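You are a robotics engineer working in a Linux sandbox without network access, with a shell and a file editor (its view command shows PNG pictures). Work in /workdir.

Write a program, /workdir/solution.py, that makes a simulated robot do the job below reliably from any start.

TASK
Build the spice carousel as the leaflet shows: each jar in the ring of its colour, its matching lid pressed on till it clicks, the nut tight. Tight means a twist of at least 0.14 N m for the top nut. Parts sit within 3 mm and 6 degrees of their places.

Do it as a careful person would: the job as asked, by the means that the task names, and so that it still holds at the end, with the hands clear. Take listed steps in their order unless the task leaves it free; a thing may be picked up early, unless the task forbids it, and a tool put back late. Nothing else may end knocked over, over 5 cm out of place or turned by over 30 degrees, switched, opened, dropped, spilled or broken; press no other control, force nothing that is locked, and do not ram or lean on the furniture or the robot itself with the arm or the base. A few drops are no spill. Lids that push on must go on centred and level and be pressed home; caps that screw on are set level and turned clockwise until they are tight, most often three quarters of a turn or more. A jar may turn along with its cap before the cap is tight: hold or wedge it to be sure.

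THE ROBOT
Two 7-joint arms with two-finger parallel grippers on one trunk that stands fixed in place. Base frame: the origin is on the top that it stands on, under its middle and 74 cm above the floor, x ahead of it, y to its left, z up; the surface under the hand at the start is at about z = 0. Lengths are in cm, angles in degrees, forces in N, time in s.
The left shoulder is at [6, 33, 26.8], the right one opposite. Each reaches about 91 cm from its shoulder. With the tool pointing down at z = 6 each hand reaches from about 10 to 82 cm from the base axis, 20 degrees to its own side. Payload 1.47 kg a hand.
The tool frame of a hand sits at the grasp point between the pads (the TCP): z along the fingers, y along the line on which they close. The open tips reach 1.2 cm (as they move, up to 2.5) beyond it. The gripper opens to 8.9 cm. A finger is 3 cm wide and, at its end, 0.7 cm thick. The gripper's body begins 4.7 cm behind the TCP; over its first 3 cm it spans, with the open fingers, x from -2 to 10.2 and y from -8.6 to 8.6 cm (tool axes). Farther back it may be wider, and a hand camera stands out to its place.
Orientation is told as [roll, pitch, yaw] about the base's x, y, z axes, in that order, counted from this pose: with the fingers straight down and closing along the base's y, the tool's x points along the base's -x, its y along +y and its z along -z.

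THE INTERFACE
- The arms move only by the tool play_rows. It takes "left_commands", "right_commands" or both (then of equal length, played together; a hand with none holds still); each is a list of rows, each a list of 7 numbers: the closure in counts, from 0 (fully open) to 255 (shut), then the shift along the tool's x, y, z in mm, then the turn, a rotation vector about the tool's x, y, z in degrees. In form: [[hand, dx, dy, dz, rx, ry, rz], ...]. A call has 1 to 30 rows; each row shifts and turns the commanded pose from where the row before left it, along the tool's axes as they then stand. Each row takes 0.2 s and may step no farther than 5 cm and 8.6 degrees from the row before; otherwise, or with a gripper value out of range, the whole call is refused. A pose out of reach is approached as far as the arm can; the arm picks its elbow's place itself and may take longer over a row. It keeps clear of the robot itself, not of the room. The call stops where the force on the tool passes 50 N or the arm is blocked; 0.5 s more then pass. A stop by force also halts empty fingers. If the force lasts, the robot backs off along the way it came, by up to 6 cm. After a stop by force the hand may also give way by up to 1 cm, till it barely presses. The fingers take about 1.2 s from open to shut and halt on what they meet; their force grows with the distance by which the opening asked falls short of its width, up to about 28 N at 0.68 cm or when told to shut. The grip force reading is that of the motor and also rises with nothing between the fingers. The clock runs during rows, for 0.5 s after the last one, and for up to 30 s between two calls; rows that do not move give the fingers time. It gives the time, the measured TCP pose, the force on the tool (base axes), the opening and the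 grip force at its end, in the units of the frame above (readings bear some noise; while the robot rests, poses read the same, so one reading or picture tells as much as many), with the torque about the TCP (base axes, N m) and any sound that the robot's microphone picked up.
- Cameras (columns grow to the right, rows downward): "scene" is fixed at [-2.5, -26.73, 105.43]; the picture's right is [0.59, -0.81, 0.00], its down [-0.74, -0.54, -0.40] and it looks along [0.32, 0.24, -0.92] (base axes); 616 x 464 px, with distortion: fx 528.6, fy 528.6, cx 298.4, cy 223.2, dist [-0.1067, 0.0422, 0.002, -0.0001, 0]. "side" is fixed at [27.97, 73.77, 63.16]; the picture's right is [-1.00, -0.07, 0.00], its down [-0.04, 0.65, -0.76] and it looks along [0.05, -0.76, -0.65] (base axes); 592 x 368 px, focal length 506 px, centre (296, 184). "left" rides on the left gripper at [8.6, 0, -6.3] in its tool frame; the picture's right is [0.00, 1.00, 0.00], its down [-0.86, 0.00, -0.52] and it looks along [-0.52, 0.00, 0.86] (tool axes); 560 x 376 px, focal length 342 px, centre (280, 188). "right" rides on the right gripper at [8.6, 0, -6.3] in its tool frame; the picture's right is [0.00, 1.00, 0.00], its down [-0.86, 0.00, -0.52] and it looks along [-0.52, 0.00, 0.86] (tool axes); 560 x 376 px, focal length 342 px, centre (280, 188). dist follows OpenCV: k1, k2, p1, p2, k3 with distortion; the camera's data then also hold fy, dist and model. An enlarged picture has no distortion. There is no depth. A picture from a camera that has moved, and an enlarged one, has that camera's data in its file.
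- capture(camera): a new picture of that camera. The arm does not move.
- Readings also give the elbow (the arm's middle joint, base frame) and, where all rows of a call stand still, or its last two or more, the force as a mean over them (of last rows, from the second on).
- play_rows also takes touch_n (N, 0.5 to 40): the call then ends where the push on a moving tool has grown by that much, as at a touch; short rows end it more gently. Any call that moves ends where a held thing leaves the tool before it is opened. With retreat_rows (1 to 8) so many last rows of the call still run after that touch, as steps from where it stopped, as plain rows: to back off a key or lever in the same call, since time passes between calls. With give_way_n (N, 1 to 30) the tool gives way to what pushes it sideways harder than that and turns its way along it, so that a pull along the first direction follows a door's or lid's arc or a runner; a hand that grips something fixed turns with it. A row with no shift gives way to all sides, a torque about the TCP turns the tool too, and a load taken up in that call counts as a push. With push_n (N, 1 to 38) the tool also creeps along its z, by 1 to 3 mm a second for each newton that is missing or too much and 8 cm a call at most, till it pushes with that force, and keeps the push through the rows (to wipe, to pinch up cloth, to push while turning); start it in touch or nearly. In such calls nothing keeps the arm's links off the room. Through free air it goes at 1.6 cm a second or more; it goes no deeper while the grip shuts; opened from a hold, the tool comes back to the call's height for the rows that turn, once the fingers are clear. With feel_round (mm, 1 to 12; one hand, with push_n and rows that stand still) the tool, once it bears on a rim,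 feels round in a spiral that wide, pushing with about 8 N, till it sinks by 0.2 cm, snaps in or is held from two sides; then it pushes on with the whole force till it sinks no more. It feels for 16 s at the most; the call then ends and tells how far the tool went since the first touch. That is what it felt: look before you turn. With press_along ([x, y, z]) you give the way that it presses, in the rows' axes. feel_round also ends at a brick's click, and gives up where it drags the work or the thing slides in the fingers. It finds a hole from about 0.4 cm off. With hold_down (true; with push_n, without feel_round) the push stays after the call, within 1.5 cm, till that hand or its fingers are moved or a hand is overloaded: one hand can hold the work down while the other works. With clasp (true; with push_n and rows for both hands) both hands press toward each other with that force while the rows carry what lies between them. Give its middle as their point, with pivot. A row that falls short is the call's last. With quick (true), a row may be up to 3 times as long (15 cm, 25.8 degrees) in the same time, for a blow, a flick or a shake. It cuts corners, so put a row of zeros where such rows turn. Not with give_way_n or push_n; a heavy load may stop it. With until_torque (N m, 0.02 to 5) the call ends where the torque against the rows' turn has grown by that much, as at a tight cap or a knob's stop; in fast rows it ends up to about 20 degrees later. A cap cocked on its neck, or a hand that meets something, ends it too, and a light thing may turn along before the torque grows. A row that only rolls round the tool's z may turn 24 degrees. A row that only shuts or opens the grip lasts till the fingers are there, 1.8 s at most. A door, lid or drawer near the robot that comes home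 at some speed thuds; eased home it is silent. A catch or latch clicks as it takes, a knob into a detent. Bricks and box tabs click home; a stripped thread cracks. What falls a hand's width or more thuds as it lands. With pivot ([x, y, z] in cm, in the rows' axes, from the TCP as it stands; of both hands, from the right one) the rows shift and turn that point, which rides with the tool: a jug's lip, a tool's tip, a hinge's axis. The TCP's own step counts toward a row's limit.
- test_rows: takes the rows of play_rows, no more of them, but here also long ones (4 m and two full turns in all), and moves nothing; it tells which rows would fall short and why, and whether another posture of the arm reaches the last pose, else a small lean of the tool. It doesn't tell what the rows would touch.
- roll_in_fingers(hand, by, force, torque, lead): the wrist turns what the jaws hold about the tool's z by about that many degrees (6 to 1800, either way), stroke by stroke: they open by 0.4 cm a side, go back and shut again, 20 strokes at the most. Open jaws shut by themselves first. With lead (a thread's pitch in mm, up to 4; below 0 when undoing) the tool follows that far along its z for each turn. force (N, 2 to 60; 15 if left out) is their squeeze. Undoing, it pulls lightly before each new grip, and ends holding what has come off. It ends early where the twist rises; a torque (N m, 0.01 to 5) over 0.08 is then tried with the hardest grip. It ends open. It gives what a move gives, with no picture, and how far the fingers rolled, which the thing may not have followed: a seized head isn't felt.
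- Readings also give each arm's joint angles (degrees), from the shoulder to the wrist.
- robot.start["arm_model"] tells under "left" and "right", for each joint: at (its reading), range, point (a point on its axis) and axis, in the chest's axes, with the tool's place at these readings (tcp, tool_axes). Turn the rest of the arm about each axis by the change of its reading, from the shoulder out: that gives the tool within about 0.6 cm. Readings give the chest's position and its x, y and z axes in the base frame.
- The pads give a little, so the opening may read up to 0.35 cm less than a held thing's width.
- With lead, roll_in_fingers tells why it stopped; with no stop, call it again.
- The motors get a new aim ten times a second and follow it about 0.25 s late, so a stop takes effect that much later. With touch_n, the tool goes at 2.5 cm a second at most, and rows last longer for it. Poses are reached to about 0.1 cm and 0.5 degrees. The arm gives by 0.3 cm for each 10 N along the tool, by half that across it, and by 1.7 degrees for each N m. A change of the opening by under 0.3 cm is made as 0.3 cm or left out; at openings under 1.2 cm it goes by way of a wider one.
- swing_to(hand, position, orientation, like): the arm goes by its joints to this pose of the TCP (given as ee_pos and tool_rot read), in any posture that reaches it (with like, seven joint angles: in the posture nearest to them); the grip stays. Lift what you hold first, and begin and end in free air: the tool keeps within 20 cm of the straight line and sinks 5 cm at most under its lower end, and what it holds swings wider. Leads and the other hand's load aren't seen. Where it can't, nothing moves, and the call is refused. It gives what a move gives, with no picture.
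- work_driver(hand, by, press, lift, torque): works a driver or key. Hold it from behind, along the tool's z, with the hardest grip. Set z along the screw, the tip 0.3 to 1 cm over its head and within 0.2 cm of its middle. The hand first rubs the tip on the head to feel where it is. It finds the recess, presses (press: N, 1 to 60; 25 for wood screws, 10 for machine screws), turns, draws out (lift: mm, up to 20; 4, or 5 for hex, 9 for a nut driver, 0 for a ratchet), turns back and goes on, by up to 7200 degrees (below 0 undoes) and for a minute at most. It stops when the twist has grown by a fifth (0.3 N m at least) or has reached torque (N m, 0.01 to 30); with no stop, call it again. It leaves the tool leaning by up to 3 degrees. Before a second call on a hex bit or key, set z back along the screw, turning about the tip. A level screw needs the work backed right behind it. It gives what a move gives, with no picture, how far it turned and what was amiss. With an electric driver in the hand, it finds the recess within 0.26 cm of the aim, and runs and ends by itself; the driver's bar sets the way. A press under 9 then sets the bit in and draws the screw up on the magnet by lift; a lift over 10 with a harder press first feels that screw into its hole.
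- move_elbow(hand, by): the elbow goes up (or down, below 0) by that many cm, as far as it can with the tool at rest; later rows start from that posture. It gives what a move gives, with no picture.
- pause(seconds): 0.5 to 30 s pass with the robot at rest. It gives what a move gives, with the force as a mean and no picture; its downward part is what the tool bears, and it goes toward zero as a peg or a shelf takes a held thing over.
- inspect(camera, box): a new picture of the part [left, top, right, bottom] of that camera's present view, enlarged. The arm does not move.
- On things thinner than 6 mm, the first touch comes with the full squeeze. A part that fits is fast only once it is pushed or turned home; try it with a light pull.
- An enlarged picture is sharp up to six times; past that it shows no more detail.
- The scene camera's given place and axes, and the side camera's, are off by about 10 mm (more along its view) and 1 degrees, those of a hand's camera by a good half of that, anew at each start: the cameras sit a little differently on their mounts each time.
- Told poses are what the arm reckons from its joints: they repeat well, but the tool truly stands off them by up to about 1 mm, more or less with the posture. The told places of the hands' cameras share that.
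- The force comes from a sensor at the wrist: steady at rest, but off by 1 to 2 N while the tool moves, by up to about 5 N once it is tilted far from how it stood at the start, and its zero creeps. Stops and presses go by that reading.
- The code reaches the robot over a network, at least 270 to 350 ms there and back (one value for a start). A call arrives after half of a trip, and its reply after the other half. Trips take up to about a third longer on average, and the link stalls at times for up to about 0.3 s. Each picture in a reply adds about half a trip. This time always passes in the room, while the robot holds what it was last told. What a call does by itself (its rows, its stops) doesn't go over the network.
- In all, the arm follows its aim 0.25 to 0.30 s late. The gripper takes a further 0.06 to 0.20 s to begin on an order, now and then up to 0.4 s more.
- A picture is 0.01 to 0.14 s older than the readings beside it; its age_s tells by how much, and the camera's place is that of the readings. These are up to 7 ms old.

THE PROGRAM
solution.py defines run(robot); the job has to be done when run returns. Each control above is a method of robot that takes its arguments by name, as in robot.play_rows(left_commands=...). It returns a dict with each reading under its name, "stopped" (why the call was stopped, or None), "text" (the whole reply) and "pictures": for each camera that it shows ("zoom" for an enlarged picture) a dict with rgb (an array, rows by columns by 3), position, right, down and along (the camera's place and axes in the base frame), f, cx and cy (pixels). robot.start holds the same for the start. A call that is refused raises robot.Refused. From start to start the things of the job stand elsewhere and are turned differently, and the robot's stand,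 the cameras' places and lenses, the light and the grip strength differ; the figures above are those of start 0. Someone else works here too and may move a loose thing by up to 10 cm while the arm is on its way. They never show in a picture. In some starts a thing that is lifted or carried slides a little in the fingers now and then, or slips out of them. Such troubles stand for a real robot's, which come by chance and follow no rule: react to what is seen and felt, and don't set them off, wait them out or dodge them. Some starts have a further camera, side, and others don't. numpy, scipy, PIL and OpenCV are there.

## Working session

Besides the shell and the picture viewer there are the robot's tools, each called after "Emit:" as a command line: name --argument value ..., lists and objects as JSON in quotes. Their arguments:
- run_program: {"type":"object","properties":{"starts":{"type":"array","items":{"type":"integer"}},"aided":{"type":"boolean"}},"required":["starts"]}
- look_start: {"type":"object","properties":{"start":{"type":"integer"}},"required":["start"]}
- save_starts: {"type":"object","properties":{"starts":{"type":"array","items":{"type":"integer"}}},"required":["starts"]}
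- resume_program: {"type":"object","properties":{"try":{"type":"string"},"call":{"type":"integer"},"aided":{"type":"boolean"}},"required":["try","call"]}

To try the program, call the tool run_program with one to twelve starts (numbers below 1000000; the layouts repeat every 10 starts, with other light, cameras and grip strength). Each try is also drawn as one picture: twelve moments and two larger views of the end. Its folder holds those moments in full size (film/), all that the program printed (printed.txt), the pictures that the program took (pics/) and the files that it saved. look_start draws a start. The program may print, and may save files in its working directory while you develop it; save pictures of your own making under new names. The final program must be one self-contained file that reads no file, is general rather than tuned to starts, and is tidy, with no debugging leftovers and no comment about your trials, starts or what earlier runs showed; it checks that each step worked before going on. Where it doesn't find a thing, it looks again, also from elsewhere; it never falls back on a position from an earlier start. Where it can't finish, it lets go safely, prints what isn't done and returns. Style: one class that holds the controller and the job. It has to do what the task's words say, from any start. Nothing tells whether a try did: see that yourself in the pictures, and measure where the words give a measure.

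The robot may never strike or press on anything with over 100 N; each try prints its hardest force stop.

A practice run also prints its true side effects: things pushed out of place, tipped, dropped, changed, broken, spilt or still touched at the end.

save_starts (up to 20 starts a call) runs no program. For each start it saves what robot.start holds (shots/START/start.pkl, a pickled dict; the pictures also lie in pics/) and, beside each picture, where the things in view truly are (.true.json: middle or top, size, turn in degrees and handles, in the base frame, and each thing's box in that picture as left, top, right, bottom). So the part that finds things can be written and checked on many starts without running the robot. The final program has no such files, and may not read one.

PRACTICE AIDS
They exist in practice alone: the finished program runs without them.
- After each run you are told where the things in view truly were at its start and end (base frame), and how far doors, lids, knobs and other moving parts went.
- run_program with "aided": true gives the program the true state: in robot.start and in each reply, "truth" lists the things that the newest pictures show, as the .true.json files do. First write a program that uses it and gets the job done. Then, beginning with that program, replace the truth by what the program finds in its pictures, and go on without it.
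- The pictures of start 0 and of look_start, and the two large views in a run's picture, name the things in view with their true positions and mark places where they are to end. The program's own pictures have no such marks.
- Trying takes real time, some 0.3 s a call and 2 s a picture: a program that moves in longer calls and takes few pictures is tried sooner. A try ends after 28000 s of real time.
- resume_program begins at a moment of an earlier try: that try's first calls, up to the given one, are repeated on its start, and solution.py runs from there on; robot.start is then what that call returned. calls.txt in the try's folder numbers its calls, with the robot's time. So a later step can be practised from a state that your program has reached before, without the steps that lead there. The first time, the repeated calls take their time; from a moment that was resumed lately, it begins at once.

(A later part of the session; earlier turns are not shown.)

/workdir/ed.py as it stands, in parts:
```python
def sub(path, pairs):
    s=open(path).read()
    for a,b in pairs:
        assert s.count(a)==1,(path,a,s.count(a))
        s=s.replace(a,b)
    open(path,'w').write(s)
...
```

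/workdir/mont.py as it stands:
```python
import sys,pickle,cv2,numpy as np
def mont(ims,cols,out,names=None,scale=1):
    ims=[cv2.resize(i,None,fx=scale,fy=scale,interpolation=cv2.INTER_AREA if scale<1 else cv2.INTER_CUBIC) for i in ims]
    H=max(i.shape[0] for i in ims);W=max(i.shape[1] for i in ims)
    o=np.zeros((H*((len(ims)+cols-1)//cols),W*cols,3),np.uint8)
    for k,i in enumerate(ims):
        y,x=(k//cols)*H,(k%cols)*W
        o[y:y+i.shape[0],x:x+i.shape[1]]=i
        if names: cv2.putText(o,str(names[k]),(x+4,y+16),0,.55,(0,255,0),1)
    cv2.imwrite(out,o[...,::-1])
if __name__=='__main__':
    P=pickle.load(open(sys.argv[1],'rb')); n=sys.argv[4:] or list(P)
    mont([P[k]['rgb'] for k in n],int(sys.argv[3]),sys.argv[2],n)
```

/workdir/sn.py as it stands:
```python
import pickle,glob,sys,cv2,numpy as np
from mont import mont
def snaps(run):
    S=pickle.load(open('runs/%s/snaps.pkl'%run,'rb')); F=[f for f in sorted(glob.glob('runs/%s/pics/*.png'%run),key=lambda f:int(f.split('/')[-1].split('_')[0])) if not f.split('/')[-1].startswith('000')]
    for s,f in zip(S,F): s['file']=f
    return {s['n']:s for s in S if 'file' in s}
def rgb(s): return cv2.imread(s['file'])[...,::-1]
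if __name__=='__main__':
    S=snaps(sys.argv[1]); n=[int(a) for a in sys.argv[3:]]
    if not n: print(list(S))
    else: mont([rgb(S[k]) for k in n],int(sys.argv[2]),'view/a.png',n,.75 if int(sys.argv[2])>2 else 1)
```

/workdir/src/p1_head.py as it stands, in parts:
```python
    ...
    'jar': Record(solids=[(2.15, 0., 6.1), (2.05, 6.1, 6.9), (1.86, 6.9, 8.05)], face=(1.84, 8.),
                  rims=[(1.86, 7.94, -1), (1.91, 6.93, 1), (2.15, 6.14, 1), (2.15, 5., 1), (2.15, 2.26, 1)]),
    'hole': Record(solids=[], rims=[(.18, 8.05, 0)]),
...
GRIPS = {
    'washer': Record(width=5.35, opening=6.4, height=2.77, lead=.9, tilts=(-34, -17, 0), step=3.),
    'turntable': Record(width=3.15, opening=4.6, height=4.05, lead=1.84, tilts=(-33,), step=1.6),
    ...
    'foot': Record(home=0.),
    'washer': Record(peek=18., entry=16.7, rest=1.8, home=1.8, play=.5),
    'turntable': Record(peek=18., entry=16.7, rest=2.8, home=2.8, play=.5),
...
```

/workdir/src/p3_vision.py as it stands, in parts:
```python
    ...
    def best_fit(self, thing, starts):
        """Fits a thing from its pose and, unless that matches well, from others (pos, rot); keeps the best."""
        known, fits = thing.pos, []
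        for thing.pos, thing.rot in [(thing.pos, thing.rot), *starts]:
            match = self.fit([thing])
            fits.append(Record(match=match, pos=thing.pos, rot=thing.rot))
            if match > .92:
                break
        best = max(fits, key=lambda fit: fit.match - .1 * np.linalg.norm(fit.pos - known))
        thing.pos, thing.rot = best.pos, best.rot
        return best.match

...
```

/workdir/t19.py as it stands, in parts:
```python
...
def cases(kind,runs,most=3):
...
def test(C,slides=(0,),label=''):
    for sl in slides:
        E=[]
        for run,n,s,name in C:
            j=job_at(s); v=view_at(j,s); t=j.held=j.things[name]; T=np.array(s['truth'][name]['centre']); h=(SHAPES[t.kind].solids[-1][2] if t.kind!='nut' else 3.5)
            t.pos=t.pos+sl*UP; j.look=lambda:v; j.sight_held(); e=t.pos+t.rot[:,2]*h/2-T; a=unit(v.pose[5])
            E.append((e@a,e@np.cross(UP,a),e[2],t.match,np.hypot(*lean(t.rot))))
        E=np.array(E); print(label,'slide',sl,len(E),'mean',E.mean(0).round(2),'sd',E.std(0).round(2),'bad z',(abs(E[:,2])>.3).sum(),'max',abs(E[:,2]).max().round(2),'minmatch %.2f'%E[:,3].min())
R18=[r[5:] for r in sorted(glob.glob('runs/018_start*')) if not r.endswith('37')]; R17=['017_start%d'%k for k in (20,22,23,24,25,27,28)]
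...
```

```bash
cd /workdir; cat src/p4_job.py
```

```text
    # ------------------------------------------------------------------ keeping track of things

    def survey(self):
        """Looks over the table with both hands, calibrates their cameras and takes stock."""
        views = []
        for hand, looks in SURVEY.items():
            self.use(hand)
            for look in looks:
                try:
                    self.travel(viewpoint(*look))
                except RuntimeError as trouble:
                    print('Looking from short of a viewpoint:', trouble)
                views.append(self.look())
        found = [found for view in views for kind in KINDS for found in self.detect(view, kind)]
        self.calibrate(found)
        self.things = {}
        self.take_stock(found)
        self.leaflet = max([45.] + [t.pos[0] + SHAPES[t.kind].solids[0][0] + .5 for t in self.things.values()])
        self.map_trays(views)
        for thing in self.things.values():
            thing.pos[2] = self.floor(thing.pos)
        self.fit(list(self.things.values()), (.19, .12, .1), calibrate=True)
        note('survey', self)  #D

    def lose(self, thing):
        self.last_seen[thing.name] = self.things.pop(thing.name).pos

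    def views_of(self, place, turns=(140, 220)):
        """Views of a place from several sides, with the nearer hand unless the working one holds something."""
        if not self.held:
            self.use(min(SIDE, key=lambda hand: abs(apart(place, SHOULDER[hand]) - 30) - 8 * (hand == self.hand)))
            self.set_fingers(WIDEST)
        arounds = list(range(60, 280, 40))
        for wanted in turns:
            for around in sorted(arounds, key=lambda a: abs(a - wanted)):
                arounds.remove(around)
                pose = viewpoint(place, 37, bearing(SHOULDER[self.hand], place) + SIDE[self.hand] * around, 10)
                if apart(pose, SHOULDER[self.hand]) > 20 and self.can_reach(pose):
                    self.travel(pose)
                    yield self.without_held(self.look())
                    break

    def find(self, name):
        """The thing of this name. If it isn't known, looks round where it was and then all over the table."""
        if name in self.things:
            return self.things[name]
        near, found = self.last_seen.get(name, np.array([30., 0., 0.])), []
        places = sorted((np.array([x, y, 0.]) for x in (15, 30, 44) for y in range(-45, 46, 18)), key=lambda p: apart(p, near))
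        for place in [near] + places:
            found += [f for view in self.views_of(place) for f in self.detect(view, name.split()[-1])]
            self.take_stock(found)
            if name in self.things:
                note('found', self, self.things[name])  #D
                return self.things[name]
        raise LookupError(f'the {name} is nowhere to be seen')

    def sight(self, thing):
        """Checks from close by that a loose thing and its neighbours are where they were, and refines its place."""
        view, known = self.look(), thing.pos
        finds = self.detect(view, thing.kind, known, (1.5, 1.5), known[2])
        thing.views = thing.views[-1:] + [view]
        match = self.best_fit(thing, [(found.pos, thing.rot) for found in finds])
        note('sight', self, thing, match, known, [round(float(f.score), 2) for f in finds])  #D
        gone = [t for t in self.things.values() if t.state == 'loose' and t is not thing and t.kind != 'foot'
                and apart(t.pos, known) < 16 and view.pose[2] > 20 and self.shows(view, t) is False]
        if match < (.45 if finds else .65) or apart(thing.pos, known) > 1.:
            gone.append(thing)
        for other in gone:
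            self.lose(other)
        if gone:
            raise RuntimeError(f'the {gone[-1].name} is not where it was')
        if apart(thing.pos, known) > .5:
            raise RuntimeError(f'the {thing.name} has been moved')

    def base(self):
        """The part that the carousel's places are counted from."""
        table = self.things.get('turntable')
        return table if table and table.state == 'fitted' else self.things['foot']

    def riders(self, thing):
        if thing.state != 'fitted' or thing is not self.base():
            return []
        return [t for t in self.things.values() if t.state == 'fitted' and t is not thing]

    def seat(self, thing):
        """A part's home in the base's axes."""
        aside = RING_PITCH * unit(self.rings[thing.colour]) if thing.colour else 0.
        return aside + (SEATS[thing.kind].home - SEATS[self.base().kind].home) * UP

    def spin(self, table, view):
        """How the turntable is turned, by where the view shows the rings' colours."""
        yaws, circle, score = np.arange(0, 360, 1.5), unit(np.arange(0, 360, 15)), 0
        for colour, angle in self.rings.items():
            pixels = project(view, table.pos + RING_PITCH * unit(yaws + angle)[:, None] + np.multiply.outer([2.43, 3.], circle)[:, None] + 1.8 * UP)
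            on, off = ramp(colour_gap(sample(view.lab, pixels), colour), 1.2, .6)
            score += ((on - off) * sample(view.clear, pixels).min(0)).sum(1)
        return yaws[np.argmax(score)]

    def sight_carousel(self, view, fresh, place=None):
        """Fits the carousel to a view, and to the ones before unless it may have stirred; tells whether it is there."""
        base = self.base()
        before = dict(vars(base))
        base.views = ([] if fresh else base.views[-3:]) + [view]
        if fresh:
            base.pos = np.r_[(base.pos if place is None else place)[:2], SEATS[base.kind].home]
            base.rot = turn(self.spin(base, view) * UP) if base.kind == 'turntable' else np.eye(3)
        match = self.fit([base])
        note('carousel', self, base, match, before['pos'])  #D
        if match < .35:
            vars(base).update(before)
            return False
        for rider in self.riders(base):
            rider.pos, rider.rot = base.pos + base.rot @ self.seat(rider), base.rot
        return True

    def find_carousel(self):
        """Measures where the carousel stands from two sides, wherever it has got to; returns the last view."""
        base, seen = self.base(), False
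        for view in self.views_of(base.pos, (140, 220, 100, 260, 180)):
            if seen and self.sight_carousel(view, fresh=False):
                return view
            finds = self.detect(view, base.kind, base.pos, (13, 13), SEATS[base.kind].home)
            seen = any(self.sight_carousel(view, True, place) for place in [found.pos for found in finds[:2]] + [base.pos])
        raise RuntimeError('the carousel is not to be seen')

    def without_held(self, view):
        for solid in SHAPES[self.held.kind].solids if self.held else ():
            self.blank(view, hull(self.held.pos, self.held.rot, solid, .12))
        return view

    def sight_held(self):
        """Measures how the held thing sits in the fingers, where it may have slid or swung; returns the view."""
        thing, view = self.held, self.look()
        before = thing.offset, thing.attitude  #D
        thing.views, pos, rot = [view], thing.pos, thing.rot
        pads = view.pose[:3] + GRIPS[thing.kind].lead * thing.frame[:, 2]
        slides = [z * UP + x * unit(view.pose[5]) for x in (0, .5, -.5) for z in (0, -.35, .35, -.7, -1.1, -1.5, -2., -2.5)]
        thing.match = self.best_fit(thing, [(pos + slide, rot) for slide in slides[1:]])
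        if thing.match < .62:
            swings = [turn(angle * thing.frame[:, 1]) for angle in (12, -12, 25, -25)]
            thing.match = self.best_fit(thing, [(pads + swing @ (pos - pads) + slide, swing @ rot) for swing in swings for slide in slides])
        if thing.match < .45:
            thing.pos, thing.rot = pos, rot
        thing.offset, thing.attitude = (thing.pos - view.pose[:3]) @ thing.frame, thing.frame.T @ thing.rot
        note('held', self, thing, thing.match, before)  #D
        return self.without_held(view)

    # ------------------------------------------------------------------ picking up and putting down

    def pick(self, thing):
        """Takes a loose thing and lifts it; returns the tilt of the tool."""
        kind, grip, rises = thing.kind, GRIPS[thing.kind], (0., .35, .7) if thing.kind == 'lid' else (0.,)
        stances = [stance for hand in SIDE for stance in self.stances(hand, kind, thing.pos, grip.tilts, (thing.name,), rises)]
        for stance in stances:
            stance.cost += 4 * (not self.suits(kind, stance.hand, stance.tilt))
        stance = self.choose(stances, kind)
        log('PICK', thing.name, self.hand, stance.tilt, round(stance.yaw), 'rise', stance.rise, 'cost %.1f' % stance.cost, thing.pos.round(2))  #D

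        def grasp():
            return grasp_pose(kind, thing.pos + stance.rise * UP, stance.tilt, stance.yaw)

        self.set_fingers(grip.opening)
        thing.views, above = [], viewpoint(thing.pos, 34, stance.yaw, 0)
        low = min(thing.pos[2] + 11.3, grasp()[2] + 9.)
        high = max(CRUISE, low + 5)
        self.travel(above if kind == 'washer' and stance.tilt and self.can_reach(above) else backed(grasp(), high))
        self.sight(thing)
        self.move(backed(grasp(), high), backed(grasp(), low + 1))
        self.sight(thing)
        if not self.move(backed(grasp(), low), grasp(), step=.5, touch_n=4):
            if self.pose()[2] > grasp()[2] + .45:
                self.snags.append(grasp())
                raise RuntimeError(f'the fingers met something beside the {thing.name}')
            self.shift(.3 * UP)
        self.set_fingers(0.)
        if not -.4 < self.reading('opening') - grip.width < .2:
            self.snags.append(grasp())
            self.set_fingers(grip.opening)
            raise RuntimeError(f'the fingers missed the {thing.name}')
        pose, self.last_seen[thing.name] = self.pose(), thing.pos
        self.held, thing.state, thing.frame = thing, 'held', axes_of(pose)
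        thing.offset, thing.attitude = (thing.pos - pose[:3]) @ thing.frame * [1, 0, 1], thing.frame.T @ thing.rot
        self.shift(1.5 * UP, step=.8)
        if apart(thing.pos, SHOULDER[self.hand]) < 18:
            self.withdraw()
        return stance.tilt

    def suits(self, kind, hand, tilt):
        """Whether a part held like this can go straight to its place."""
        farthest = apart(self.base().pos, SHOULDER[hand]) + RING_PITCH * (kind in ('jar', 'lid'))
        return farthest < 69 and (kind == 'sleeve' or tilt == GRIPS[kind].tilts[0])

    def release(self, state):
        thing, self.held = self.held, None
        thing.state, thing.frame, thing.views = state, np.eye(3), []
        self.set_fingers(GRIPS[thing.kind].opening)
        return thing

    def free_spot(self, thing):
        """A level place with room round it that both hands can reach."""
        if thing.kind == 'turntable':
            return self.last_seen[thing.name]
        radius = SHAPES[thing.kind].solids[0][0]
        spots = np.array([(x, y, 0.) for x in np.arange(16, 45, 1.5) for y in np.arange(-40, 41, 1.5)])
        taken = self.cylinders((thing.name,)) + [(*self.base().pos[:2], 12.)] + [(*s[:2], 18.) for s in SHOULDER.values()]
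        taken += [(*snag[:2], 1.) for snag in self.snags]
        room = np.min([apart(spots, c) - c[2] for c in taken] + [abs(self.inside(spots)) + 1], axis=0) - radius
        stretch = np.max([apart(spots, shoulder) for shoulder in SHOULDER.values()], axis=0)
        best = np.argmin(6 * ramp(room, 6, 1) ** 2 + 20 * (room < 1.5) + stretch / 30)
        log('  spot', spots[best], room[best].round(1))  #D
        return spots[best] + self.floor(spots[best]) * UP

    def set_down(self, spot):
        """Stands the held thing on the table."""
        thing = self.held
        tilt = min(GRIPS[thing.kind].tilts, key=lambda t: abs(t - self.pose()[4]))
        yaw = self.choose(self.stances(self.hand, thing.kind, spot, (tilt,), (), (0., .7)), thing.kind).yaw
        self.travel(self.carry_pose(spot + 10 * UP, tilt, yaw))
        self.sight_held()
        pose = self.carry_pose(spot + .8 * UP, tilt, yaw)
        if not self.move(pose, step=.5, touch_n=4) and thing.pos[2] > spot[2] + 1:
            self.snags.append(pose)
            raise RuntimeError(f'the {thing.name} met something on its way down')
        self.shift(-2 * UP, step=.15, touch_n=3)
        self.release('loose')
        thing.pos, thing.rot = np.r_[thing.pos[:2], spot[2]], turn(bearing(np.zeros(3), thing.rot[:, 0]) * UP)
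        self.withdraw()

    # ------------------------------------------------------------------ the steps

    def target(self, thing, height):
        """Where a part's underside has to be at a height on its way home."""
        if thing.kind == 'lid':
            below = self.things[thing.colour + ' jar']
            return np.r_[(below.pos + 7.5 * below.rot[:, 2])[:2], height]
        base = self.base()
        entry = self.seat(thing) + (SEATS[thing.kind].entry - SEATS[thing.kind].home) * UP
        return np.r_[(base.pos + base.rot @ entry)[:2], height]

    def aim(self, thing, fresh):
        """Looks at the held part and at its place; tells whether that is where it was."""
        view = self.sight_held()
        if thing.match < .45 or not fresh and thing.rot[2, 2] < .985:
            raise RuntimeError(f'the {thing.name} has shifted in the fingers')
        if thing.kind != 'turntable' and not self.sight_carousel(view, fresh):
            return False
        if thing.kind == 'lid' and not fresh:
            jar = self.things[thing.colour + ' jar']
            jar.views, known = self.base().views, jar.pos
            jar.rot = jar.rot @ turn(self.holes(jar) * UP)
            match = self.fit([jar])
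            note('jar', self, jar, match, known)  #D
            if match < .3 or apart(jar.pos, known) > .8:
                self.lose(jar)
                raise RuntimeError(f'the {jar.name} is out of its ring')
        return True

    def holes(self, jar):
        """How a jar's pattern of holes is turned."""
        bearings = np.arange(0, 360, 10)
        points = jar.pos + (HOLE_PITCH * unit(bearings) + 8.05 * UP) @ jar.rot.T
        shade = sum(sample(view.clear, pixels) * (light.mean() - light) for view in jar.views
                    for pixels in [project(view, points)] for light in [sample(view.lab, pixels)[:, 0]])
        return np.angle(shade @ np.exp(6j * np.radians(bearings)), deg=True) / 6

    def bring(self, thing, tilt):
        """Carries the held part to just over its place."""
        kind, seat = thing.kind, SEATS[thing.kind]
        but = [t.name for t in self.things.values() if (t.colour == thing.colour if thing.colour else t.state == 'fitted')]
        for _ in range(4):
            planned = self.target(thing, seat.rest)
            yaw = self.choose(self.stances(self.hand, kind, planned, (tilt,), but), kind).yaw
            log('BRING', thing.name, tilt, round(yaw), planned.round(2))  #D
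            self.travel(self.carry_pose(self.target(thing, self.cruise(kind) - GRIPS[kind].height), tilt, yaw))
            if not self.aim(thing, fresh=True):
                self.find_carousel()
            elif apart(self.target(thing, seat.rest), planned) < .5:
                self.guarded(self.carry_pose(self.target(thing, seat.peek), tilt, yaw))
                if self.aim(thing, fresh=False):
                    pose = self.carry_pose(self.target(thing, seat.entry + .5), tilt, yaw)
                    self.guarded(pose)
                    self.move(pose)
                    return
        raise RuntimeError(f'the place of the {thing.name} could not be made out')

    def guarded(self, pose):
        if not self.move(pose, step=.5, touch_n=5):
            raise RuntimeError(f'the {self.held.name} met something on its way down')

    def lower(self, thing):
        """Lowers the held part till it rests. Where it catches, it feels for the way in."""
        seat, hanging, push = SEATS[thing.kind], self.reading('ft_force')[2], 4
        self.clicked = False
        for _ in range(8):
            entering = thing.pos[2] > seat.entry - 1.5
            depth = min(thing.pos[2] - seat.rest + 1.2, 3.3 if entering else 20.)
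            touched = not self.shift(-depth * UP, step=.15 if entering else .5, touch_n=push) or self.reading('ft_force')[2] > hanging + 3
            log('  lower', touched, thing.pos.round(2), (self.reading('ft_force') - hanging * UP).round(1))  #D
            if touched and thing.pos[2] > seat.rest + seat.play and thing.colour:
                self.sight_held()
            if thing.pos[2] < seat.rest - .8:
                break
            if touched and thing.pos[2] < seat.rest + seat.play:
                return
            if touched and thing.pos[2] < seat.entry - 2.5:
                push += 3
            elif touched:
                caught = thing.pos[2]
                self.play(np.zeros((3, 6)), push_n=8, feel_round=5, press_along=(-UP @ thing.frame).tolist())
                log('  feel', thing.pos.round(2))  #D
                if self.clicked and thing.kind == 'lid':
                    return
                if thing.pos[2] > caught - .2:
                    break
        raise RuntimeError(f'the {thing.name} would not go into its place')

    def roll(self, by, **options):
        reply = self.call('roll_in_fingers', hand=self.hand, by=by, force=20, lead=np.copysign(1.25, by), **options)
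        return max(abs(reply['fingers rolled']), 90)

    def tighten(self, nut):
        """Screws the nut down from the top of the thread, some six turns. If it jams or never bites, it comes off again."""
        self.held, turned, tight = None, 0., False
        while turned < 3300 and not tight:
            turned += self.roll(720, torque=.2)
            tight = 'torque asked for' in self.state['text']
        log('  nut', turned, self.pose().round(2))  #D
        if tight and turned > 1500:
            nut.state, nut.frame, nut.views = 'fitted', np.eye(3), []
            self.set_fingers(GRIPS['nut'].opening)
            return
        while turned > -720:
            turned -= self.roll(-720)
            if self.reading('opening') < GRIPS['nut'].width + .2:
                break
        self.held = nut
        self.set_fingers(0.)
        raise RuntimeError('the nut did not run down its thread')

    def press(self, lid):
        """Presses the lid on till it clicks: first as it is held, then harder with the shut fingertips."""
        if not self.clicked:
            self.play(np.zeros((10, 6)), push_n=28)
            log('  press', 28, self.clicked, lid.pos.round(2), self.reading('ft_force'))  #D
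        self.release('loose')
        lid.pos = self.target(lid, SEATS['lid'].rest)
        if not self.clicked:
            above = np.r_[lid.pos + (SHAPES['lid'].solids[0][2] + tip_depth(0.) + .8) * UP, 0, 0, self.pose()[5]]
            self.move(above)
            self.set_fingers(0.)
            self.shift(-1.6 * UP, step=.15, touch_n=3)
            for force in (30, 38):
                if not self.clicked:
                    self.play(np.zeros((10, 6)), push_n=force)
                    log('  press', force, self.clicked, self.pose()[:3].round(2), self.reading('ft_force'))  #D
            if not self.clicked:
                self.shift(-1.8 * UP, step=.1, touch_n=40)
                log('  press', 45, self.clicked, self.pose()[:3].round(2), self.reading('ft_force'))  #D
            self.move(above, step=1.)
            self.set_fingers(GRIPS['lid'].opening)
        if not self.clicked:
            raise RuntimeError(f'the {lid.name} did not click')
        lid.state = 'fitted'

    def check(self, thing):
        """Makes sure by sight that a part sits in its place."""
        view = self.look()
        if thing.kind == 'washer' or not (self.sight_carousel(view, fresh=True) and self.shows(view, thing)):
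            if self.shows(self.find_carousel(), thing) is False:
                self.lose(thing)
                raise RuntimeError(f'the {thing.name} is not in its place')

    def install(self, thing):
        """Fetches a part and fits it, or stands it where a hand can take it better."""
        tilt = self.pick(thing)
        if not self.suits(thing.kind, self.hand, tilt):
            self.set_down(self.free_spot(thing))
            return
        self.bring(thing, tilt)
        self.lower(thing)
        if thing.kind == 'nut':
            self.tighten(thing)
        elif thing.kind == 'lid':
            self.press(thing)
        else:
            self.release('fitted')
        self.things['foot'].state = 'fitted'
        self.move(backed(self.pose(), max(CRUISE, self.pose()[2] + 4)))
        self.check(thing)

    def in_the_way(self):
        """What stands where the turntable is to go."""
        return [t for t in self.things.values() if t.state == 'loose' and t.kind not in ('turntable', 'foot')
                and apart(t.pos, self.base().pos) < 11.5 + SHAPES[t.kind].solids[0][0]]

    def recover(self):
        """Brings the hand clear and empty after a step went wrong."""
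        for _ in range(4):
            try:
                if self.held and self.held.pos[2] < 17 and apart(self.held.pos, self.base().pos) < 3:
                    self.shift(.4 * UP)
                    if not self.shift((18 - self.held.pos[2]) * UP, step=.5, touch_n=7):
                        self.release('loose')
                if self.held:
                    self.set_down(self.free_spot(self.held))
                self.withdraw()
                return
            except RuntimeError as trouble:
                print(f'Not clear yet, as {trouble}.')
                log('TROUBLE2', trouble)  #D

    def fitted(self, name):
        return name in self.things and self.things[name].state == 'fitted'

    def next_part(self, tries):
        """The first part that is missing and still worth a try. Without a jar, the other jars and lids can go on."""
        for name in ORDER:
            if not self.fitted(name) and (not name.endswith('lid') or self.fitted(name[:-3] + 'jar')):
                if tries[name] > 0:
                    return name
                if name in SHAPES:
                    break
        return None

    def assemble(self):
        """Fits one part after the other, and tries again where a step goes wrong."""
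        tries = dict.fromkeys(ORDER, 14)
        while name := self.next_part(tries):
            lost = [other for other in ORDER if other not in self.things and tries[other] > 0]
            name = lost[0] if lost else name
            tries[name] -= 1
            try:
                if lost:
                    self.find(name)
                elif name == 'turntable' and self.in_the_way():
                    thing = self.in_the_way()[0]
                    self.pick(thing)
                    self.set_down(self.free_spot(thing))
                else:
                    self.install(self.things[name])
            except LookupError as trouble:
                print(f'Leaving it out, as {trouble}.')
                tries[name] = 0
            except RuntimeError as trouble:
                print(f'Trying again, as {trouble}.')
                log('TROUBLE', trouble)  #D
                self.recover()
                if name == 'turntable' and not self.held:
                    self.find_carousel()

    def finish(self):
        """Lets go of what is held and takes the hand out of the way."""
        self.recover()
        try:
            if self.held:
                self.shift(-25 * UP, step=.5, touch_n=4)
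                self.release('loose')
                self.withdraw()
            self.park()
        except RuntimeError as trouble:
            print(f'The hand stays where it is, as {trouble}.')

    def run(self):
        try:
            self.survey()
            self.find('foot')
            self.find('turntable')
            self.read_rings()
            self.assemble()
        except (RuntimeError, LookupError) as trouble:
            print(f'Giving up, as {trouble}.')
        self.finish()
        missing = [name for name in ORDER if not self.fitted(name)]
        print(f'Not done: {", ".join(missing)}.' if missing else 'The carousel is built.')


def run(robot):
    Carousel(robot).run()
```

```bash
cd /workdir; cat src/dev.py; echo ------; cat off.py; echo ------; cat t19.py; echo -----; cat build.py; cat ed.py; cat lg.sh mv.sh; ls runs | tail -30; nproc; ls
```

```text
# ---- development only
import pickle, copy, time, traceback
np.set_printoptions(suppress=True, linewidth=200, precision=2)
TN={'carousel foot':'foot','thrust washer':'washer','spice turntable':'turntable','bamboo sleeve':'sleeve','top nut':'nut'}
for a,b in zip('cayenne mace turmeric thyme poppy sumac nigella sesame'.split(),COLOURS): TN[a+' jar']=b+' jar'; TN[b+' jar lid']=b+' lid'
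DEV=Record(t=0,n=0,truth={},snaps=[],job=None,where={},handled=set())
def log(*a):
    with open('log.txt','a') as f: print('%4d %6.1f'%(DEV.n,DEV.t),*a,file=f)
def bare(t):
    return Record(**{k:copy.copy(v) for k,v in vars(t).items() if k not in('views','finds')},views=[])
def err(t):
    T=DEV.truth.get(t.name)
    if T is None: return ''
    h=SHAPES[t.kind].solids[-1][2] if t.kind!='nut' else 3.5
    return 'err %s tilt %s'%((t.pos+t.rot[:,2]*h/2-T['centre']).round(2).tolist(),T['tilt'])
def lean(R): return np.degrees(R[:2,2]).round(1).tolist()
def note(tag,job,t=None,match=0,before=None,extra=''):
    if tag=='survey':
        log('survey',len(job.things),job.mount['left'].round(3),job.mount['right'].round(3),'leaflet %.1f'%job.leaflet)
        for t in job.things.values(): log('   ',t.name,t.pos.round(2),len(t.views),err(t))
    elif tag=='held':
        log('  held',t.name,'m %.2f'%match,'off',t.offset.round(2),'d',(t.offset-before[0]).round(2),'lean',lean(t.rot),'op',job.reading('opening'),err(t))
    else:
        log(' ',tag,t.name,'m %.2f'%match,t.pos.round(2),'d',(t.pos-before).round(2) if before is not None else '','lean',lean(t.rot),'yaw %.1f'%bearing([0,0],t.rot[:,0]),err(t),extra)
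def watch(j):
    for n,T in DEV.truth.items():
        old=DEV.where.get(n); DEV.where[n]=T; t=j.things.get(n)
        if old and (t is None or t.state=='loose') and n not in DEV.handled and (np.linalg.norm(np.subtract(T['centre'],old['centre']))>.35 or abs(T['tilt']-old['tilt'])>8): log('WATCH',n,old['centre'],'->',T['centre'],'tilt',T['tilt'])
        DEV.handled.discard(n)
    if j.held: DEV.handled.add(j.held.name)
class Spy:
    def __init__(s,robot): s.r=robot; s.start=robot.start; s.Refused=robot.Refused
    def __getattr__(s,name):
        def f(**kw):
            r=getattr(s.r,name)(**kw); DEV.n+=1; j=DEV.job; h=j.hand
            if name=='test_rows':
                if 'fall short' in r['text']: log('    test:',r['text'][:200].replace('\n',' '))
                return r
            DEV.t=r.get('time_s',DEV.t)
            if name=='capture':
                T=r.get('truth') or []; DEV.truth={TN.get(t['name'],t['name']):t for t in (T['things'] if isinstance(T,dict) else T)}
                DEV.snaps.append(dict(n=DEV.n,hand=kw['camera'],state={k:v for k,v in j.state.items() if k not in('pictures','text','truth')},truth=DEV.truth,
                    pic={k:v for k,v in r['pictures'][kw['camera']].items() if k!='rgb'},things={k:bare(t) for k,t in j.things.items()},mount=dict(j.mount),rings=j.rings))
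                watch(j)
                if len(DEV.snaps)%10==0: pickle.dump(DEV.snaps,open('snaps.pkl','wb'))
            else:
                extra=[l[:230] for l in r['text'].split('\n') if not l.startswith(('left_','right_','chest','time_s','stops so far')) and 'joints allow' not in l]
                with open('moves.txt','a') as o: print('%4d %6.1f'%(DEV.n,DEV.t),name,h,len(kw.get(h+'_commands',[])),{k:v for k,v in kw.items() if 'commands' not in k},r[h+'_ee_pos'],r[h+'_tool_rot'],'F',r[h+'_ft_force'],'T',r[h+'_ft_torque'],'op',r[h+'_opening'],r[h+'_gripper_force'],'J',[round(x) for x in r[h+'_joint angles']],extra,file=o)
                extra=[l for l in extra if 'as much as was asked' not in l]
                if extra: log('    >>',extra)
            return r
        return f
def run(robot):
    DEV.job=Carousel(Spy(robot)); t0=time.time()
    try: DEV.job.run()
    except Exception: print(traceback.format_exc()[-900:])
    pickle.dump(DEV.snaps,open('snaps.pkl','wb')); log('END real %.0f'%(time.time()-t0))
------
# offline replay helpers
import pickle,time,build,copy
from sn import snaps,rgb
from mont import mont
exec(build.src); exec(open('src/dev.py').read().split('class Spy')[0])
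def log(*a): print(*a)
def job_at(s,things=None,mount=None):
    j=Carousel(Record(start=s['state'])); j.hand=s['hand']; j.things=copy.deepcopy(s['things'] if things is None else things); j.mount=dict(mount or s['mount']); j.rings=s['rings']; DEV.truth=s['truth']
    return j
def view_at(j,s):
    j.hand=s['hand']; j.state=s['state']; j.robot=Record(capture=lambda camera:{'pictures':{camera:dict(s['pic'],rgb=rgb(s))}}); DEV.truth=s['truth']
    return j.look()
def surveyed(run):
    S=snaps(run); L=list(S.values()); j=job_at(L[min(14,len(L)-1)]); j.overviews=[view_at(j,s) for s in L[:14]]; return j,S
def show(v): return (cv2.cvtColor(v.lab,cv2.COLOR_Lab2RGB)*255).clip(0,255).astype(np.uint8)
def overlay(j,v,things,zoom=2,box=None):
    im=cv2.resize(show(v),None,fx=zoom,fy=zoom,interpolation=cv2.INTER_CUBIC)
    for t in things:
        for u in project(v,t.pos+j.outline(t,v,True)[0]@t.rot.T): cv2.circle(im,tuple(np.round((u+.5)*zoom-.5).astype(int)),1,(0,255,255),-1)
    return im if box is None else im[box[1]*zoom:box[3]*zoom,box[0]*zoom:box[2]*zoom]
------
from off import *
import glob,sys,os
note=lambda *a:None
def cases(kind,runs,most=3):
    C=[]
    for run in runs:
        S=snaps(run); prev=None; c=[]
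        for n,s in S.items():
            h=[t for t in s['things'].values() if t.state=='held']; name=h[0].name if h else None
            if h and name!=prev and h[0].kind==kind and name in s['truth']: c.append((run,n,s,name))
            prev=name
        k=int(run[-2:])%3
        C+=c[k::3][:most] if len(c)>3 else c
    return C
def test(C,slides=(0,),label=''):
    for sl in slides:
        E=[]
        for run,n,s,name in C:
            j=job_at(s); v=view_at(j,s); t=j.held=j.things[name]; T=np.array(s['truth'][name]['centre']); h=(SHAPES[t.kind].solids[-1][2] if t.kind!='nut' else 3.5)
            t.pos=t.pos+sl*UP; j.look=lambda:v; j.sight_held(); e=t.pos+t.rot[:,2]*h/2-T; a=unit(v.pose[5])
            E.append((e@a,e@np.cross(UP,a),e[2],t.match,np.hypot(*lean(t.rot))))
        E=np.array(E); print(label,'slide',sl,len(E),'mean',E.mean(0).round(2),'sd',E.std(0).round(2),'bad z',(abs(E[:,2])>.3).sum(),'max',abs(E[:,2]).max().round(2),'minmatch %.2f'%E[:,3].min())
R18=[r[5:] for r in sorted(glob.glob('runs/018_start*')) if not r.endswith('37')]; R17=['017_start%d'%k for k in (20,22,23,24,25,27,28)]
if __name__=='__main__':
    A=cases('jar',R18); B=cases('jar',R17,2)
    base=list(SHAPES['jar'].rims); so=list(SHAPES['jar'].solids)
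    test(A,(0,),'now'); test(B,(0,),'now17')
    for r in (2.19,2.23):
        SHAPES['jar'].rims=base[:3]+[(r,5.,1),(r,2.26,1)]; SHAPES['jar'].solids=[(2.15,0,2.26),(r,2.26,5.),(2.15,5,6.1)]+so[1:]
        test(A,(0,),r); test(B,(0,),r)
    SHAPES['jar'].solids=so; SHAPES['jar'].rims=base+[(2.1,0.05,1)]; test(A,(0,),'bottom'); test(B,(0,),'bottom')
    SHAPES['jar'].rims=[(1.86,7.94,-1),(1.8,8.03,1)]+base[1:]; test(A,(0,),'neartop'); test(B,(0,),'neartop')
-----
import sys,re
src=''.join(open('/workdir/src/%s.py'%p).read() for p in('p1_head','p2_motion','p3_vision','p4_job'))
if __name__=='__main__':
    if 'final' in sys.argv: src=''.join(l for l in src.splitlines(True) if not l.rstrip().endswith('#D'))
    else: src+=open('/workdir/src/dev.py').read()+''.join(open(f).read() for f in sys.argv[1:])
    compile(src,'solution.py','exec'); open('/workdir/solution.py','w').write(src); print(len(src.splitlines()),'lines')
def sub(path, pairs):
    s=open(path).read()
    for a,b in pairs:
        assert s.count(a)==1,(path,a,s.count(a))
        s=s.replace(a,b)
    open(path,'w').write(s)
def cut(path,a,b,new):
    s=open(path).read(); i=s.index(a); k=s.index(b,i) if b else len(s); open(path,'w').write(s[:i]+new+s[k:])
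H,M,V,P=['src/%s.py'%n for n in('p1_head','p2_motion','p3_vision','p4_job')]
#!/bin/bash
# compact log viewer: lg.sh run [grep pattern]
grep -E '^ *[0-9]+ +[0-9.]+ ' runs/$1/log.txt | grep -E "${2:-.}" | sed -e 's/np.float32//g; s/  */ /g; s/, /,/g; s/ tilt 0//; s/-0\.0\b/0/g; s/\b0\././g; s/\[ /[/g; s/ \]/]/g' | cut -c1-${3:-150}
mv_ () 
{ 
    awk -v a=$2 -v b=$3 '$1>=a&&$1<=b' runs/$1/moves.txt | sed -e 's/play_rows//; s/ T \[[^]]*\]//; s/, /,/g; s/  */ /g' | cut -c1-${4:-210}
}
013_start0
014_start0
014_start13
014_start2
015_start2
016_start0
016_start13
016_start2
017_start20
017_start21
017_start22
017_start23
017_start24
017_start25
017_start26
017_start27
017_start28
017_start29
018_start21
018_start29
018_start30
018_start31
018_start32
018_start33
018_start34
018_start35
018_start36
018_start37
018_start38
018_start39
2
build.py
cov.py
ctl.py
e1.py
e2.py
e3.py
ed.py
geo.py
k0.npy
lg.sh
m1.py
m2.py
mont.py
mv.sh
off.py
pics
pr.sh
runs
shots
sn.py
solution.py
src
src_v1
src_v2
st.py
start0
t1.py
t10.py
t11.py
t12.py
t13.py
t14.py
t15.py
t16.py
t17.py
t18.py
t19.py
t2.py
t3.py
t4.py
t5.py
t6.py
t7.py
t8.py
t9.py
view
```

```bash
cd /workdir; cp -r src src_v3; cat > e4.py <<'EOF'
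from ed import *
sub(H,[("""                  rims=[(1.86, 7.94, -1), (1.91, 6.93, 1), (2.15, 6.14, 1), (2.15, 5., 1), (2.15, 2.26, 1)]),""",
"""                  rims=[(1.86, 7.94, -1), (1.8, 8.03, 1), (1.91, 6.93, 1), (2.15, 6.14, 1), (2.17, 5., 1), (2.17, 2.26, 1),
                        (2.1, .05, 1)]),"""),
("height=2.77, lead=.9","height=2.4, lead=.9"),
("rest=1.8, home=1.8, play=.5","rest=1.8, home=1.8, play=2.9"),
])
sub(V,[("fit.match - .1 * np","fit.match - .03 * np")])
EOF
python3 e4.py; cat > t20.py <<'EOF'
import off
from t19 import *
off.note=lambda *a:None
A=cases('jar',R18); B=cases('jar',R17,2)
test(A,(0,.8,1.5),'18'); test(B,(0,1.2),'17')
EOF
time python3 t20.py | grep -v held; ./lg.sh 018_start32 'TROUBLE|test:|PICK|spot' 220 | tail -40
```

```text
18 slide 0 29 mean [ 0.    0.02 -0.    0.96  0.36] sd [0.1  0.07 0.06 0.03 0.15] bad z 0 max 0.17 minmatch 0.85
18 slide 0.8 29 mean [-0.02  0.02  0.03  0.96  0.35] sd [0.1  0.07 0.06 0.03 0.18] bad z 0 max 0.16 minmatch 0.86
18 slide 1.5 29 mean [-0.02  0.02  0.03  0.96  0.34] sd [0.1  0.07 0.06 0.03 0.18] bad z 0 max 0.16 minmatch 0.86
17 slide 0 14 mean [-0.01  0.01  0.05  0.95  0.37] sd [0.07 0.13 0.12 0.02 0.26] bad z 1 max 0.34 minmatch 0.92
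17 slide 1.2 14 mean [-0.02  0.01  0.06  0.95  0.36] sd [0.08 0.13 0.13 0.02 0.28] bad z 1 max 0.35 minmatch 0.92
 504 992.0 test: left hand would fall short: row 1,2,3,4,5 (row 1: the arm would meet the robot's body; short by 3.7 cm and 7.0 degrees; another posture of the arm reaches the last pose)
 505 992.0 test: left hand would fall short: row 1,2,3,4,5 (row 1: the arm would meet the robot's body; short by 4.0 cm and 9.0 degrees; another posture of the arm reaches the last pose)
 505 992.0 TROUBLE2 there is no room or reach for the lid
 505 992.0 spot [16. -4. .] 6.3
 506 992.0 test: left hand would fall short: row 1,2,3,4,5 (row 1: the arm would meet the robot's body; short by 3.7 cm and 7.0 degrees; another posture of the arm reaches the last pose)
 507 992.0 test: left hand would fall short: row 1,2,3,4,5 (row 1: the arm would meet the robot's body; short by 4.0 cm and 9.0 degrees; another posture of the arm reaches the last pose)
 508 992.0 test: left hand would fall short: row 1,2,3,4,5,6 (row 1: the arm would meet the robot's body; short by 1.4 cm and 3.0 degrees; another posture of the arm reaches the last pose)
 509 992.0 test: left hand would fall short: row 1,2,3,4,5,6 (row 1: the arm would meet the robot's body; short by 1.9 cm and 5.0 degrees; another posture of the arm reaches the last pose)
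 510 992.0 test: left hand would fall short: row 1,2,3,4,5,6 (row 1: the arm would meet the robot's body; short by 2.5 cm and 8.0 degrees; another posture of the arm reaches the last pose)
 511 992.0 test: left hand would fall short: row 1,2,3,4,5,6,7,8,9,10 (row 1: the arm would meet the robot's body; short by .4 cm and 2.0 degrees; another posture of the arm reaches the last pose)
 512 992.0 test: left hand would fall short: row 1,2,3,4,5,6,7,8,9 (row 1: the arm would meet the robot's body; short by .7 cm and 3.0 degrees; another posture of the arm reaches the last pose)
 513 992.0 test: left hand would fall short: row 1,2,3,4,5 (row 1: the arm would meet the robot's body; short by 3.7 cm and 7.0 degrees; another posture of the arm reaches the last pose)
 514 992.0 test: left hand would fall short: row 1,2,3,4,5 (row 1: the arm would meet the robot's body; short by 4.0 cm and 9.0 degrees; another posture of the arm reaches the last pose)
 515 992.0 test: left hand would fall short: row 1,2,3,4,5,6 (row 1: the arm would meet the robot's body; short by 1.4 cm and 3.0 degrees; another posture of the arm reaches the last pose)
 516 992.0 test: left hand would fall short: row 1,2,3,4,5,6 (row 1: the arm would meet the robot's body; short by 1.9 cm and 5.0 degrees; another posture of the arm reaches the last pose)
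 517 992.0 test: left hand would fall short: row 1,2,3,4,5,6 (row 1: the arm would meet the robot's body; short by 2.5 cm and 8.0 degrees; another posture of the arm reaches the last pose)
 518 992.0 test: left hand would fall short: row 1,2,3,4,5,6,7,8,9,10 (row 1: the arm would meet the robot's body; short by .4 cm and 2.0 degrees; another posture of the arm reaches the last pose)
 519 992.0 test: left hand would fall short: row 1,2,3,4,5,6,7,8,9 (row 1: the arm would meet the robot's body; short by .7 cm and 3.0 degrees; another posture of the arm reaches the last pose)
 520 992.0 test: left hand would fall short: row 1,2,3,4,5 (row 1: the arm would meet the robot's body; short by 3.7 cm and 7.0 degrees; another posture of the arm reaches the last pose)
 521 992.0 test: left hand would fall short: row 1,2,3,4,5 (row 1: the arm would meet the robot's body; short by 4.0 cm and 9.0 degrees; another posture of the arm reaches the last pose)
 521 992.0 TROUBLE2 there is no room or reach for the lid
 522 992.0 PICK purple lid left 0 26 rise .0 cost .1 [-6.86 13.59 19.68]
 525 1024.7 TROUBLE the purple lid is not where it was
 525 1024.7 spot [16. -4. .] 6.3
 532 1042.6 TROUBLE2 a pose was out of reach
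 533 1043.7 TROUBLE2 a pose was out of reach
 534 1044.8 TROUBLE2 a pose was out of reach
 535 1045.9 TROUBLE2 a pose was out of reach
 538 1049.1 TROUBLE stopped in row 2 (left hand): the arm was blocked (arm near the robot's body); the commanded pose is now the measured one
 539 1050.2 TROUBLE2 a pose was out of reach
 540 1051.3 TROUBLE2 a pose was out of reach
 541 1052.4 TROUBLE2 a pose was out of reach
 542 1053.5 TROUBLE2 a pose was out of reach
 544 1054.6 test: left hand would fall short: row 2,3,4 (row 2: the arm would meet the robot's body; short by 9.8 cm and 12.0 degrees; another posture of the arm reaches the last pose)
 545 1054.6 test: left hand would fall short: row 2,3,4,5 (row 2: the arm would meet the robot's body; short by 5.0 cm and 5.0 degrees; another posture of the arm reaches the last pose)
 546 1054.6 test: left hand would fall short: row 2,3,4 (row 2: the arm would meet the robot's body; short by 9.2 cm and 14.0 degrees; another posture of the arm reaches the last pose)
 547 1054.6 test: left hand would fall short: row 2,3,4,5,6 (row 2: the arm would meet the robot's body; short by 6.3 cm and 9.0 degrees; another posture of the arm reaches the last pose)
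 548 1054.6 test: left hand would fall short: row 2,3,4,5 (row 2: the arm would meet the robot's body; short by 8.1 cm and 16.0 degrees; no clear posture reaches the last pose from here; it does with the tool turned
 669 1253.1 PICK black lid left 0 59 rise .0 cost .6 [36.38 30.02 .34]
 690 1293.2 PICK white lid left 0 58 rise .0 cost .2 [28.74 30.07 .44]
real	0m9.590s
user	0m9.601s
sys	0m0.135s
```

```bash
cd /workdir; ./lg.sh 018_start32 'PICK|TROUBLE ' 150 | sed -n '14,24p'; . ./mv.sh; n=$(./lg.sh 018_start32 'PICK purple lid' | head -1 | awk '{print $1}'); mv_ 018_start32 $((n-12)) $((n+22)) 250 | head -30; echo; ./lg.sh 018_start37 'TROUBLE|PICK|test:' 230 | cut -c1-230 | head -30
```

```text
 289 698.6 PICK white jar left 0 103 rise .0 cost .0 [37.06 13.71 .39]
 309 732.0 PICK red lid left 0 180 rise .0 cost .0 [28.75 22.41 .43]
 330 772.3 PICK orange lid left 0 26 rise .35 cost 2.4 [43.98 30.03 .43]
 351 813.4 PICK yellow lid left 0 86 rise .0 cost .0 [35.27 23.01 .46]
 372 853.5 PICK green lid left -33 149 rise .0 cost 5.8 [21.14 30.04 .43]
 389 888.9 PICK green lid left 0 100 rise .0 cost .3 [16.01 -4.03 .]
 410 927.5 PICK blue lid left 0 9 rise .0 cost .7 [43.98 22.41 .4]
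 432 969.8 PICK purple lid left -33 25 rise .0 cost 6.0 [3.57 18.66 .06]
 457 992.0 TROUBLE there is no room or reach for the lid
 522 992.0 PICK purple lid left 0 26 rise .0 cost .1 [-6.86 13.59 19.68]
 525 1024.7 TROUBLE the purple lid is not where it was
 420 951.7 left 20 {} [44.11,-13.63,22.53] [-0.5,0.2,44.0] F [0.6,0.5,0.0] op 4.44 27.2 J [29,28,28,83,-14,72,-77] []
 422 955.3 left 10 {'touch_n': 5} [44.21,-13.73,17.99] [0.1,-0.3,44.4] F [0.4,0.2,0.1] op 4.4 27.7 J [30,31,27,86,-15,66,-76] []
 424 958.4 left 7 {'touch_n': 5} [44.26,-13.79,14.77] [0.1,-0.3,44.3] F [0.6,0.3,0.1] op 4.4 27.1 J [30,33,27,89,-16,62,-75] []
 425 959.5 left 1 {} [44.34,-13.9,14.82] [0.1,-0.3,44.3] F [0.7,0.2,0.1] op 4.4 27.6 J [30,33,27,88,-16,62,-75] []
 426 963.0 left 18 {'touch_n': 4} [44.36,-13.84,13.31] [0.1,-0.3,44.3] F [0.0,0.6,1.6] op 4.4 27.4 J [30,34,26,90,-17,61,-75] ["stopped in row 13 (left hand): the force on the tool changed by as much as was asked; the commanded pose now lies on the r
 427 965.9 left 10 {'push_n': 28} [44.47,-14.23,12.89] [-0.9,-0.3,43.7] F [-5.2,5.8,28.2] op 4.4 27.9 J [30,34,26,90,-18,59,-75] ['heard: snap']
 428 968.3 left 1 {} [44.42,-14.2,12.96] [-0.8,0.0,43.5] F [0.3,0.3,0.0] op 5.84 0.0 J [30,34,27,90,-17,59,-75] []
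 429 969.8 left 3 {} [44.26,-13.77,20.43] [-0.3,0.0,44.0] F [0.6,0.0,-0.5] op 5.84 0.0 J [29,30,28,84,-14,69,-76] []
 433 972.6 left 1 {} [44.32,-13.86,20.47] [-0.3,0.0,44.0] F [0.4,0.2,-0.1] op 5.84 0.1 J [29,30,28,84,-15,70,-77] []
 434 976.7 left 16 {} [-8.46,13.0,22.62] [0.0,-33.1,25.6] F [0.5,-0.6,0.5] op 5.84 0.0 J [63,-41,62,134,13,95,-48] []
 436 978.9 left 4 {} [-2.29,15.91,12.38] [0.0,-33.2,25.3] F [0.8,-0.8,0.3] op 5.84 0.0 J [68,-44,64,156,18,77,-50] []
 438 985.9 left 24 {'touch_n': 4} [3.01,18.41,2.87] [0.1,-32.8,25.4] F [0.6,-1.0,0.3] op 5.84 0.0 J [86,-16,41,171,-8,50,-24] []
 439 988.2 left 1 {} [3.0,18.4,2.89] [0.0,-32.8,25.4] F [0.5,-0.8,1.0] op 4.48 27.0 J [86,-16,41,171,-8,50,-25] []
 440 989.5 left 2 {} [3.06,18.35,4.39] [0.0,-32.7,25.4] F [0.7,-0.9,-0.1] op 4.48 27.4 J [89,-21,40,171,-4,54,-28] []
 441 992.0 left 8 {} [-7.43,13.33,22.52] [-0.1,-32.5,25.4] F [0.5,-0.9,0.1] op 4.48 26.4 J [93,-25,38,137,-1,92,-30] []

 31 53.2 PICK washer right -34 -141 rise .0 cost 3.9 [25.13 -33.47 .42]
 71 144.7 PICK turntable right -33 -213 rise .0 cost 1.2 [41.24 -38.04 .41]
 94 202.1 PICK sleeve right -33 -150 rise .0 cost 1.2 [14.53 -28.11 -.03]
 100 212.9 TROUBLE a pose was out of reach
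 102 214.6 test: right hand would fall short: row 3 (row 3: the arm would meet the robot's body; short by .9 cm and .0 degrees; no clear posture reaches the last pose from here; it does with the tool turned by [-3.0
 103 214.6 test: right hand would fall short: row 3 (row 3: the arm would meet the robot's body; short by 1.2 cm and .0 degrees; no clear posture reaches the last pose from here)
 104 214.6 test: right hand would fall short: row 3 (row 3: the arm would meet the robot's body; short by 1.1 cm and .0 degrees; no clear posture reaches the last pose from here; it does with the tool turned by [14.0
 105 214.6 test: right hand would fall short: row 3 (row 3: the arm would meet the robot's body; short by 1.7 cm and .0 degrees; no clear posture reaches the last pose from here)
 106 214.6 test: right hand would fall short: row 3 (row 3: the arm would meet the robot's body; short by 2.0 cm and .0 degrees; no clear posture reaches the last pose from here)
 107 214.6 test: right hand would fall short: row 3 (row 3: the arm would meet the robot's body; short by 2.7 cm and .0 degrees; no clear posture reaches the last pose from here)
 108 214.6 test: right hand would fall short: row 4 (row 4: the arm would meet the robot's body; short by 2.3 cm and 1.0 degrees; no clear posture reaches the last pose from here)
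 109 214.6 test: right hand would fall short: row 4 (row 4: the arm would meet the robot's body; short by 2.7 cm and .0 degrees; no clear posture reaches the last pose from here)
 110 214.6 test: right hand would fall short: row 4 (row 4: the arm would meet the robot's body; short by 2.7 cm and 1.0 degrees; no clear posture reaches the last pose from here)
 111 214.6 test: right hand would fall short: row 4 (row 4: the arm would meet the robot's body; short by 3.0 cm and .0 degrees; no clear posture reaches the last pose from here)
 112 214.6 test: right hand would fall short: row 4 (row 4: the arm would meet the robot's body; short by 2.7 cm and 1.0 degrees; no clear posture reaches the last pose from here)
 113 214.6 test: right hand would fall short: row 4 (row 4: the arm would meet the robot's body; short by 3.2 cm and 1.0 degrees; no clear posture reaches the last pose from here)
 114 214.6 test: right hand would fall short: row 4 (row 4: the arm would meet the robot's body; short by 3.1 cm and 1.0 degrees; no clear posture reaches the last pose from here)
 115 214.6 test: right hand would fall short: row 4 (row 4: the arm would meet the robot's body; short by 3.2 cm and 1.0 degrees; no clear posture reaches the last pose from here)
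 116 214.6 test: right hand would fall short: row 5 (row 5: the arm would meet the robot's body; short by 3.1 cm and 1.0 degrees; no clear posture reaches the last pose from here)
 117 214.6 test: right hand would fall short: row 5 (row 5: the arm would meet the robot's body; short by 3.5 cm and 1.0 degrees; no clear posture reaches the last pose from here)
 117 214.6 TROUBLE there is no room or reach for the sleeve
 118 214.6 test: right hand would fall short: row 3 (row 3: the arm would meet the robot's body; short by .9 cm and .0 degrees; no clear posture reaches the last pose from here; it does with the tool turned by [-3.0
 119 214.6 test: right hand would fall short: row 3 (row 3: the arm would meet the robot's body; short by 1.2 cm and .0 degrees; no clear posture reaches the last pose from here)
 120 214.6 test: right hand would fall short: row 3 (row 3: the arm would meet the robot's body; short by 1.1 cm and .0 degrees; no clear posture reaches the last pose from here; it does with the tool turned by [14.0
 121 214.6 test: right hand would fall short: row 3 (row 3: the arm would meet the robot's body; short by 1.7 cm and .0 degrees; no clear posture reaches the last pose from here)
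 122 214.6 test: right hand would fall short: row 3 (row 3: the arm would meet the robot's body; short by 2.0 cm and .0 degrees; no clear posture reaches the last pose from here)
 123 214.6 test: right hand would fall short: row 3 (row 3: the arm would meet the robot's body; short by 2.7 cm and .0 degrees; no clear posture reaches the last pose from here)
 124 214.6 test: right hand would fall short: row 4 (row 4: the arm would meet the robot's body; short by 2.3 cm and 1.0 degrees; no clear posture reaches the last pose from here)
 125 214.6 test: right hand would fall short: row 4 (row 4: the arm would meet the robot's body; short by 2.7 cm and .0 degrees; no clear posture reaches the last pose from here)
 126 214.6 test: right hand would fall short: row 4 (row 4: the arm would meet the robot's body; short by 2.7 cm and 1.0 degrees; no clear posture reaches the last pose from here)
```

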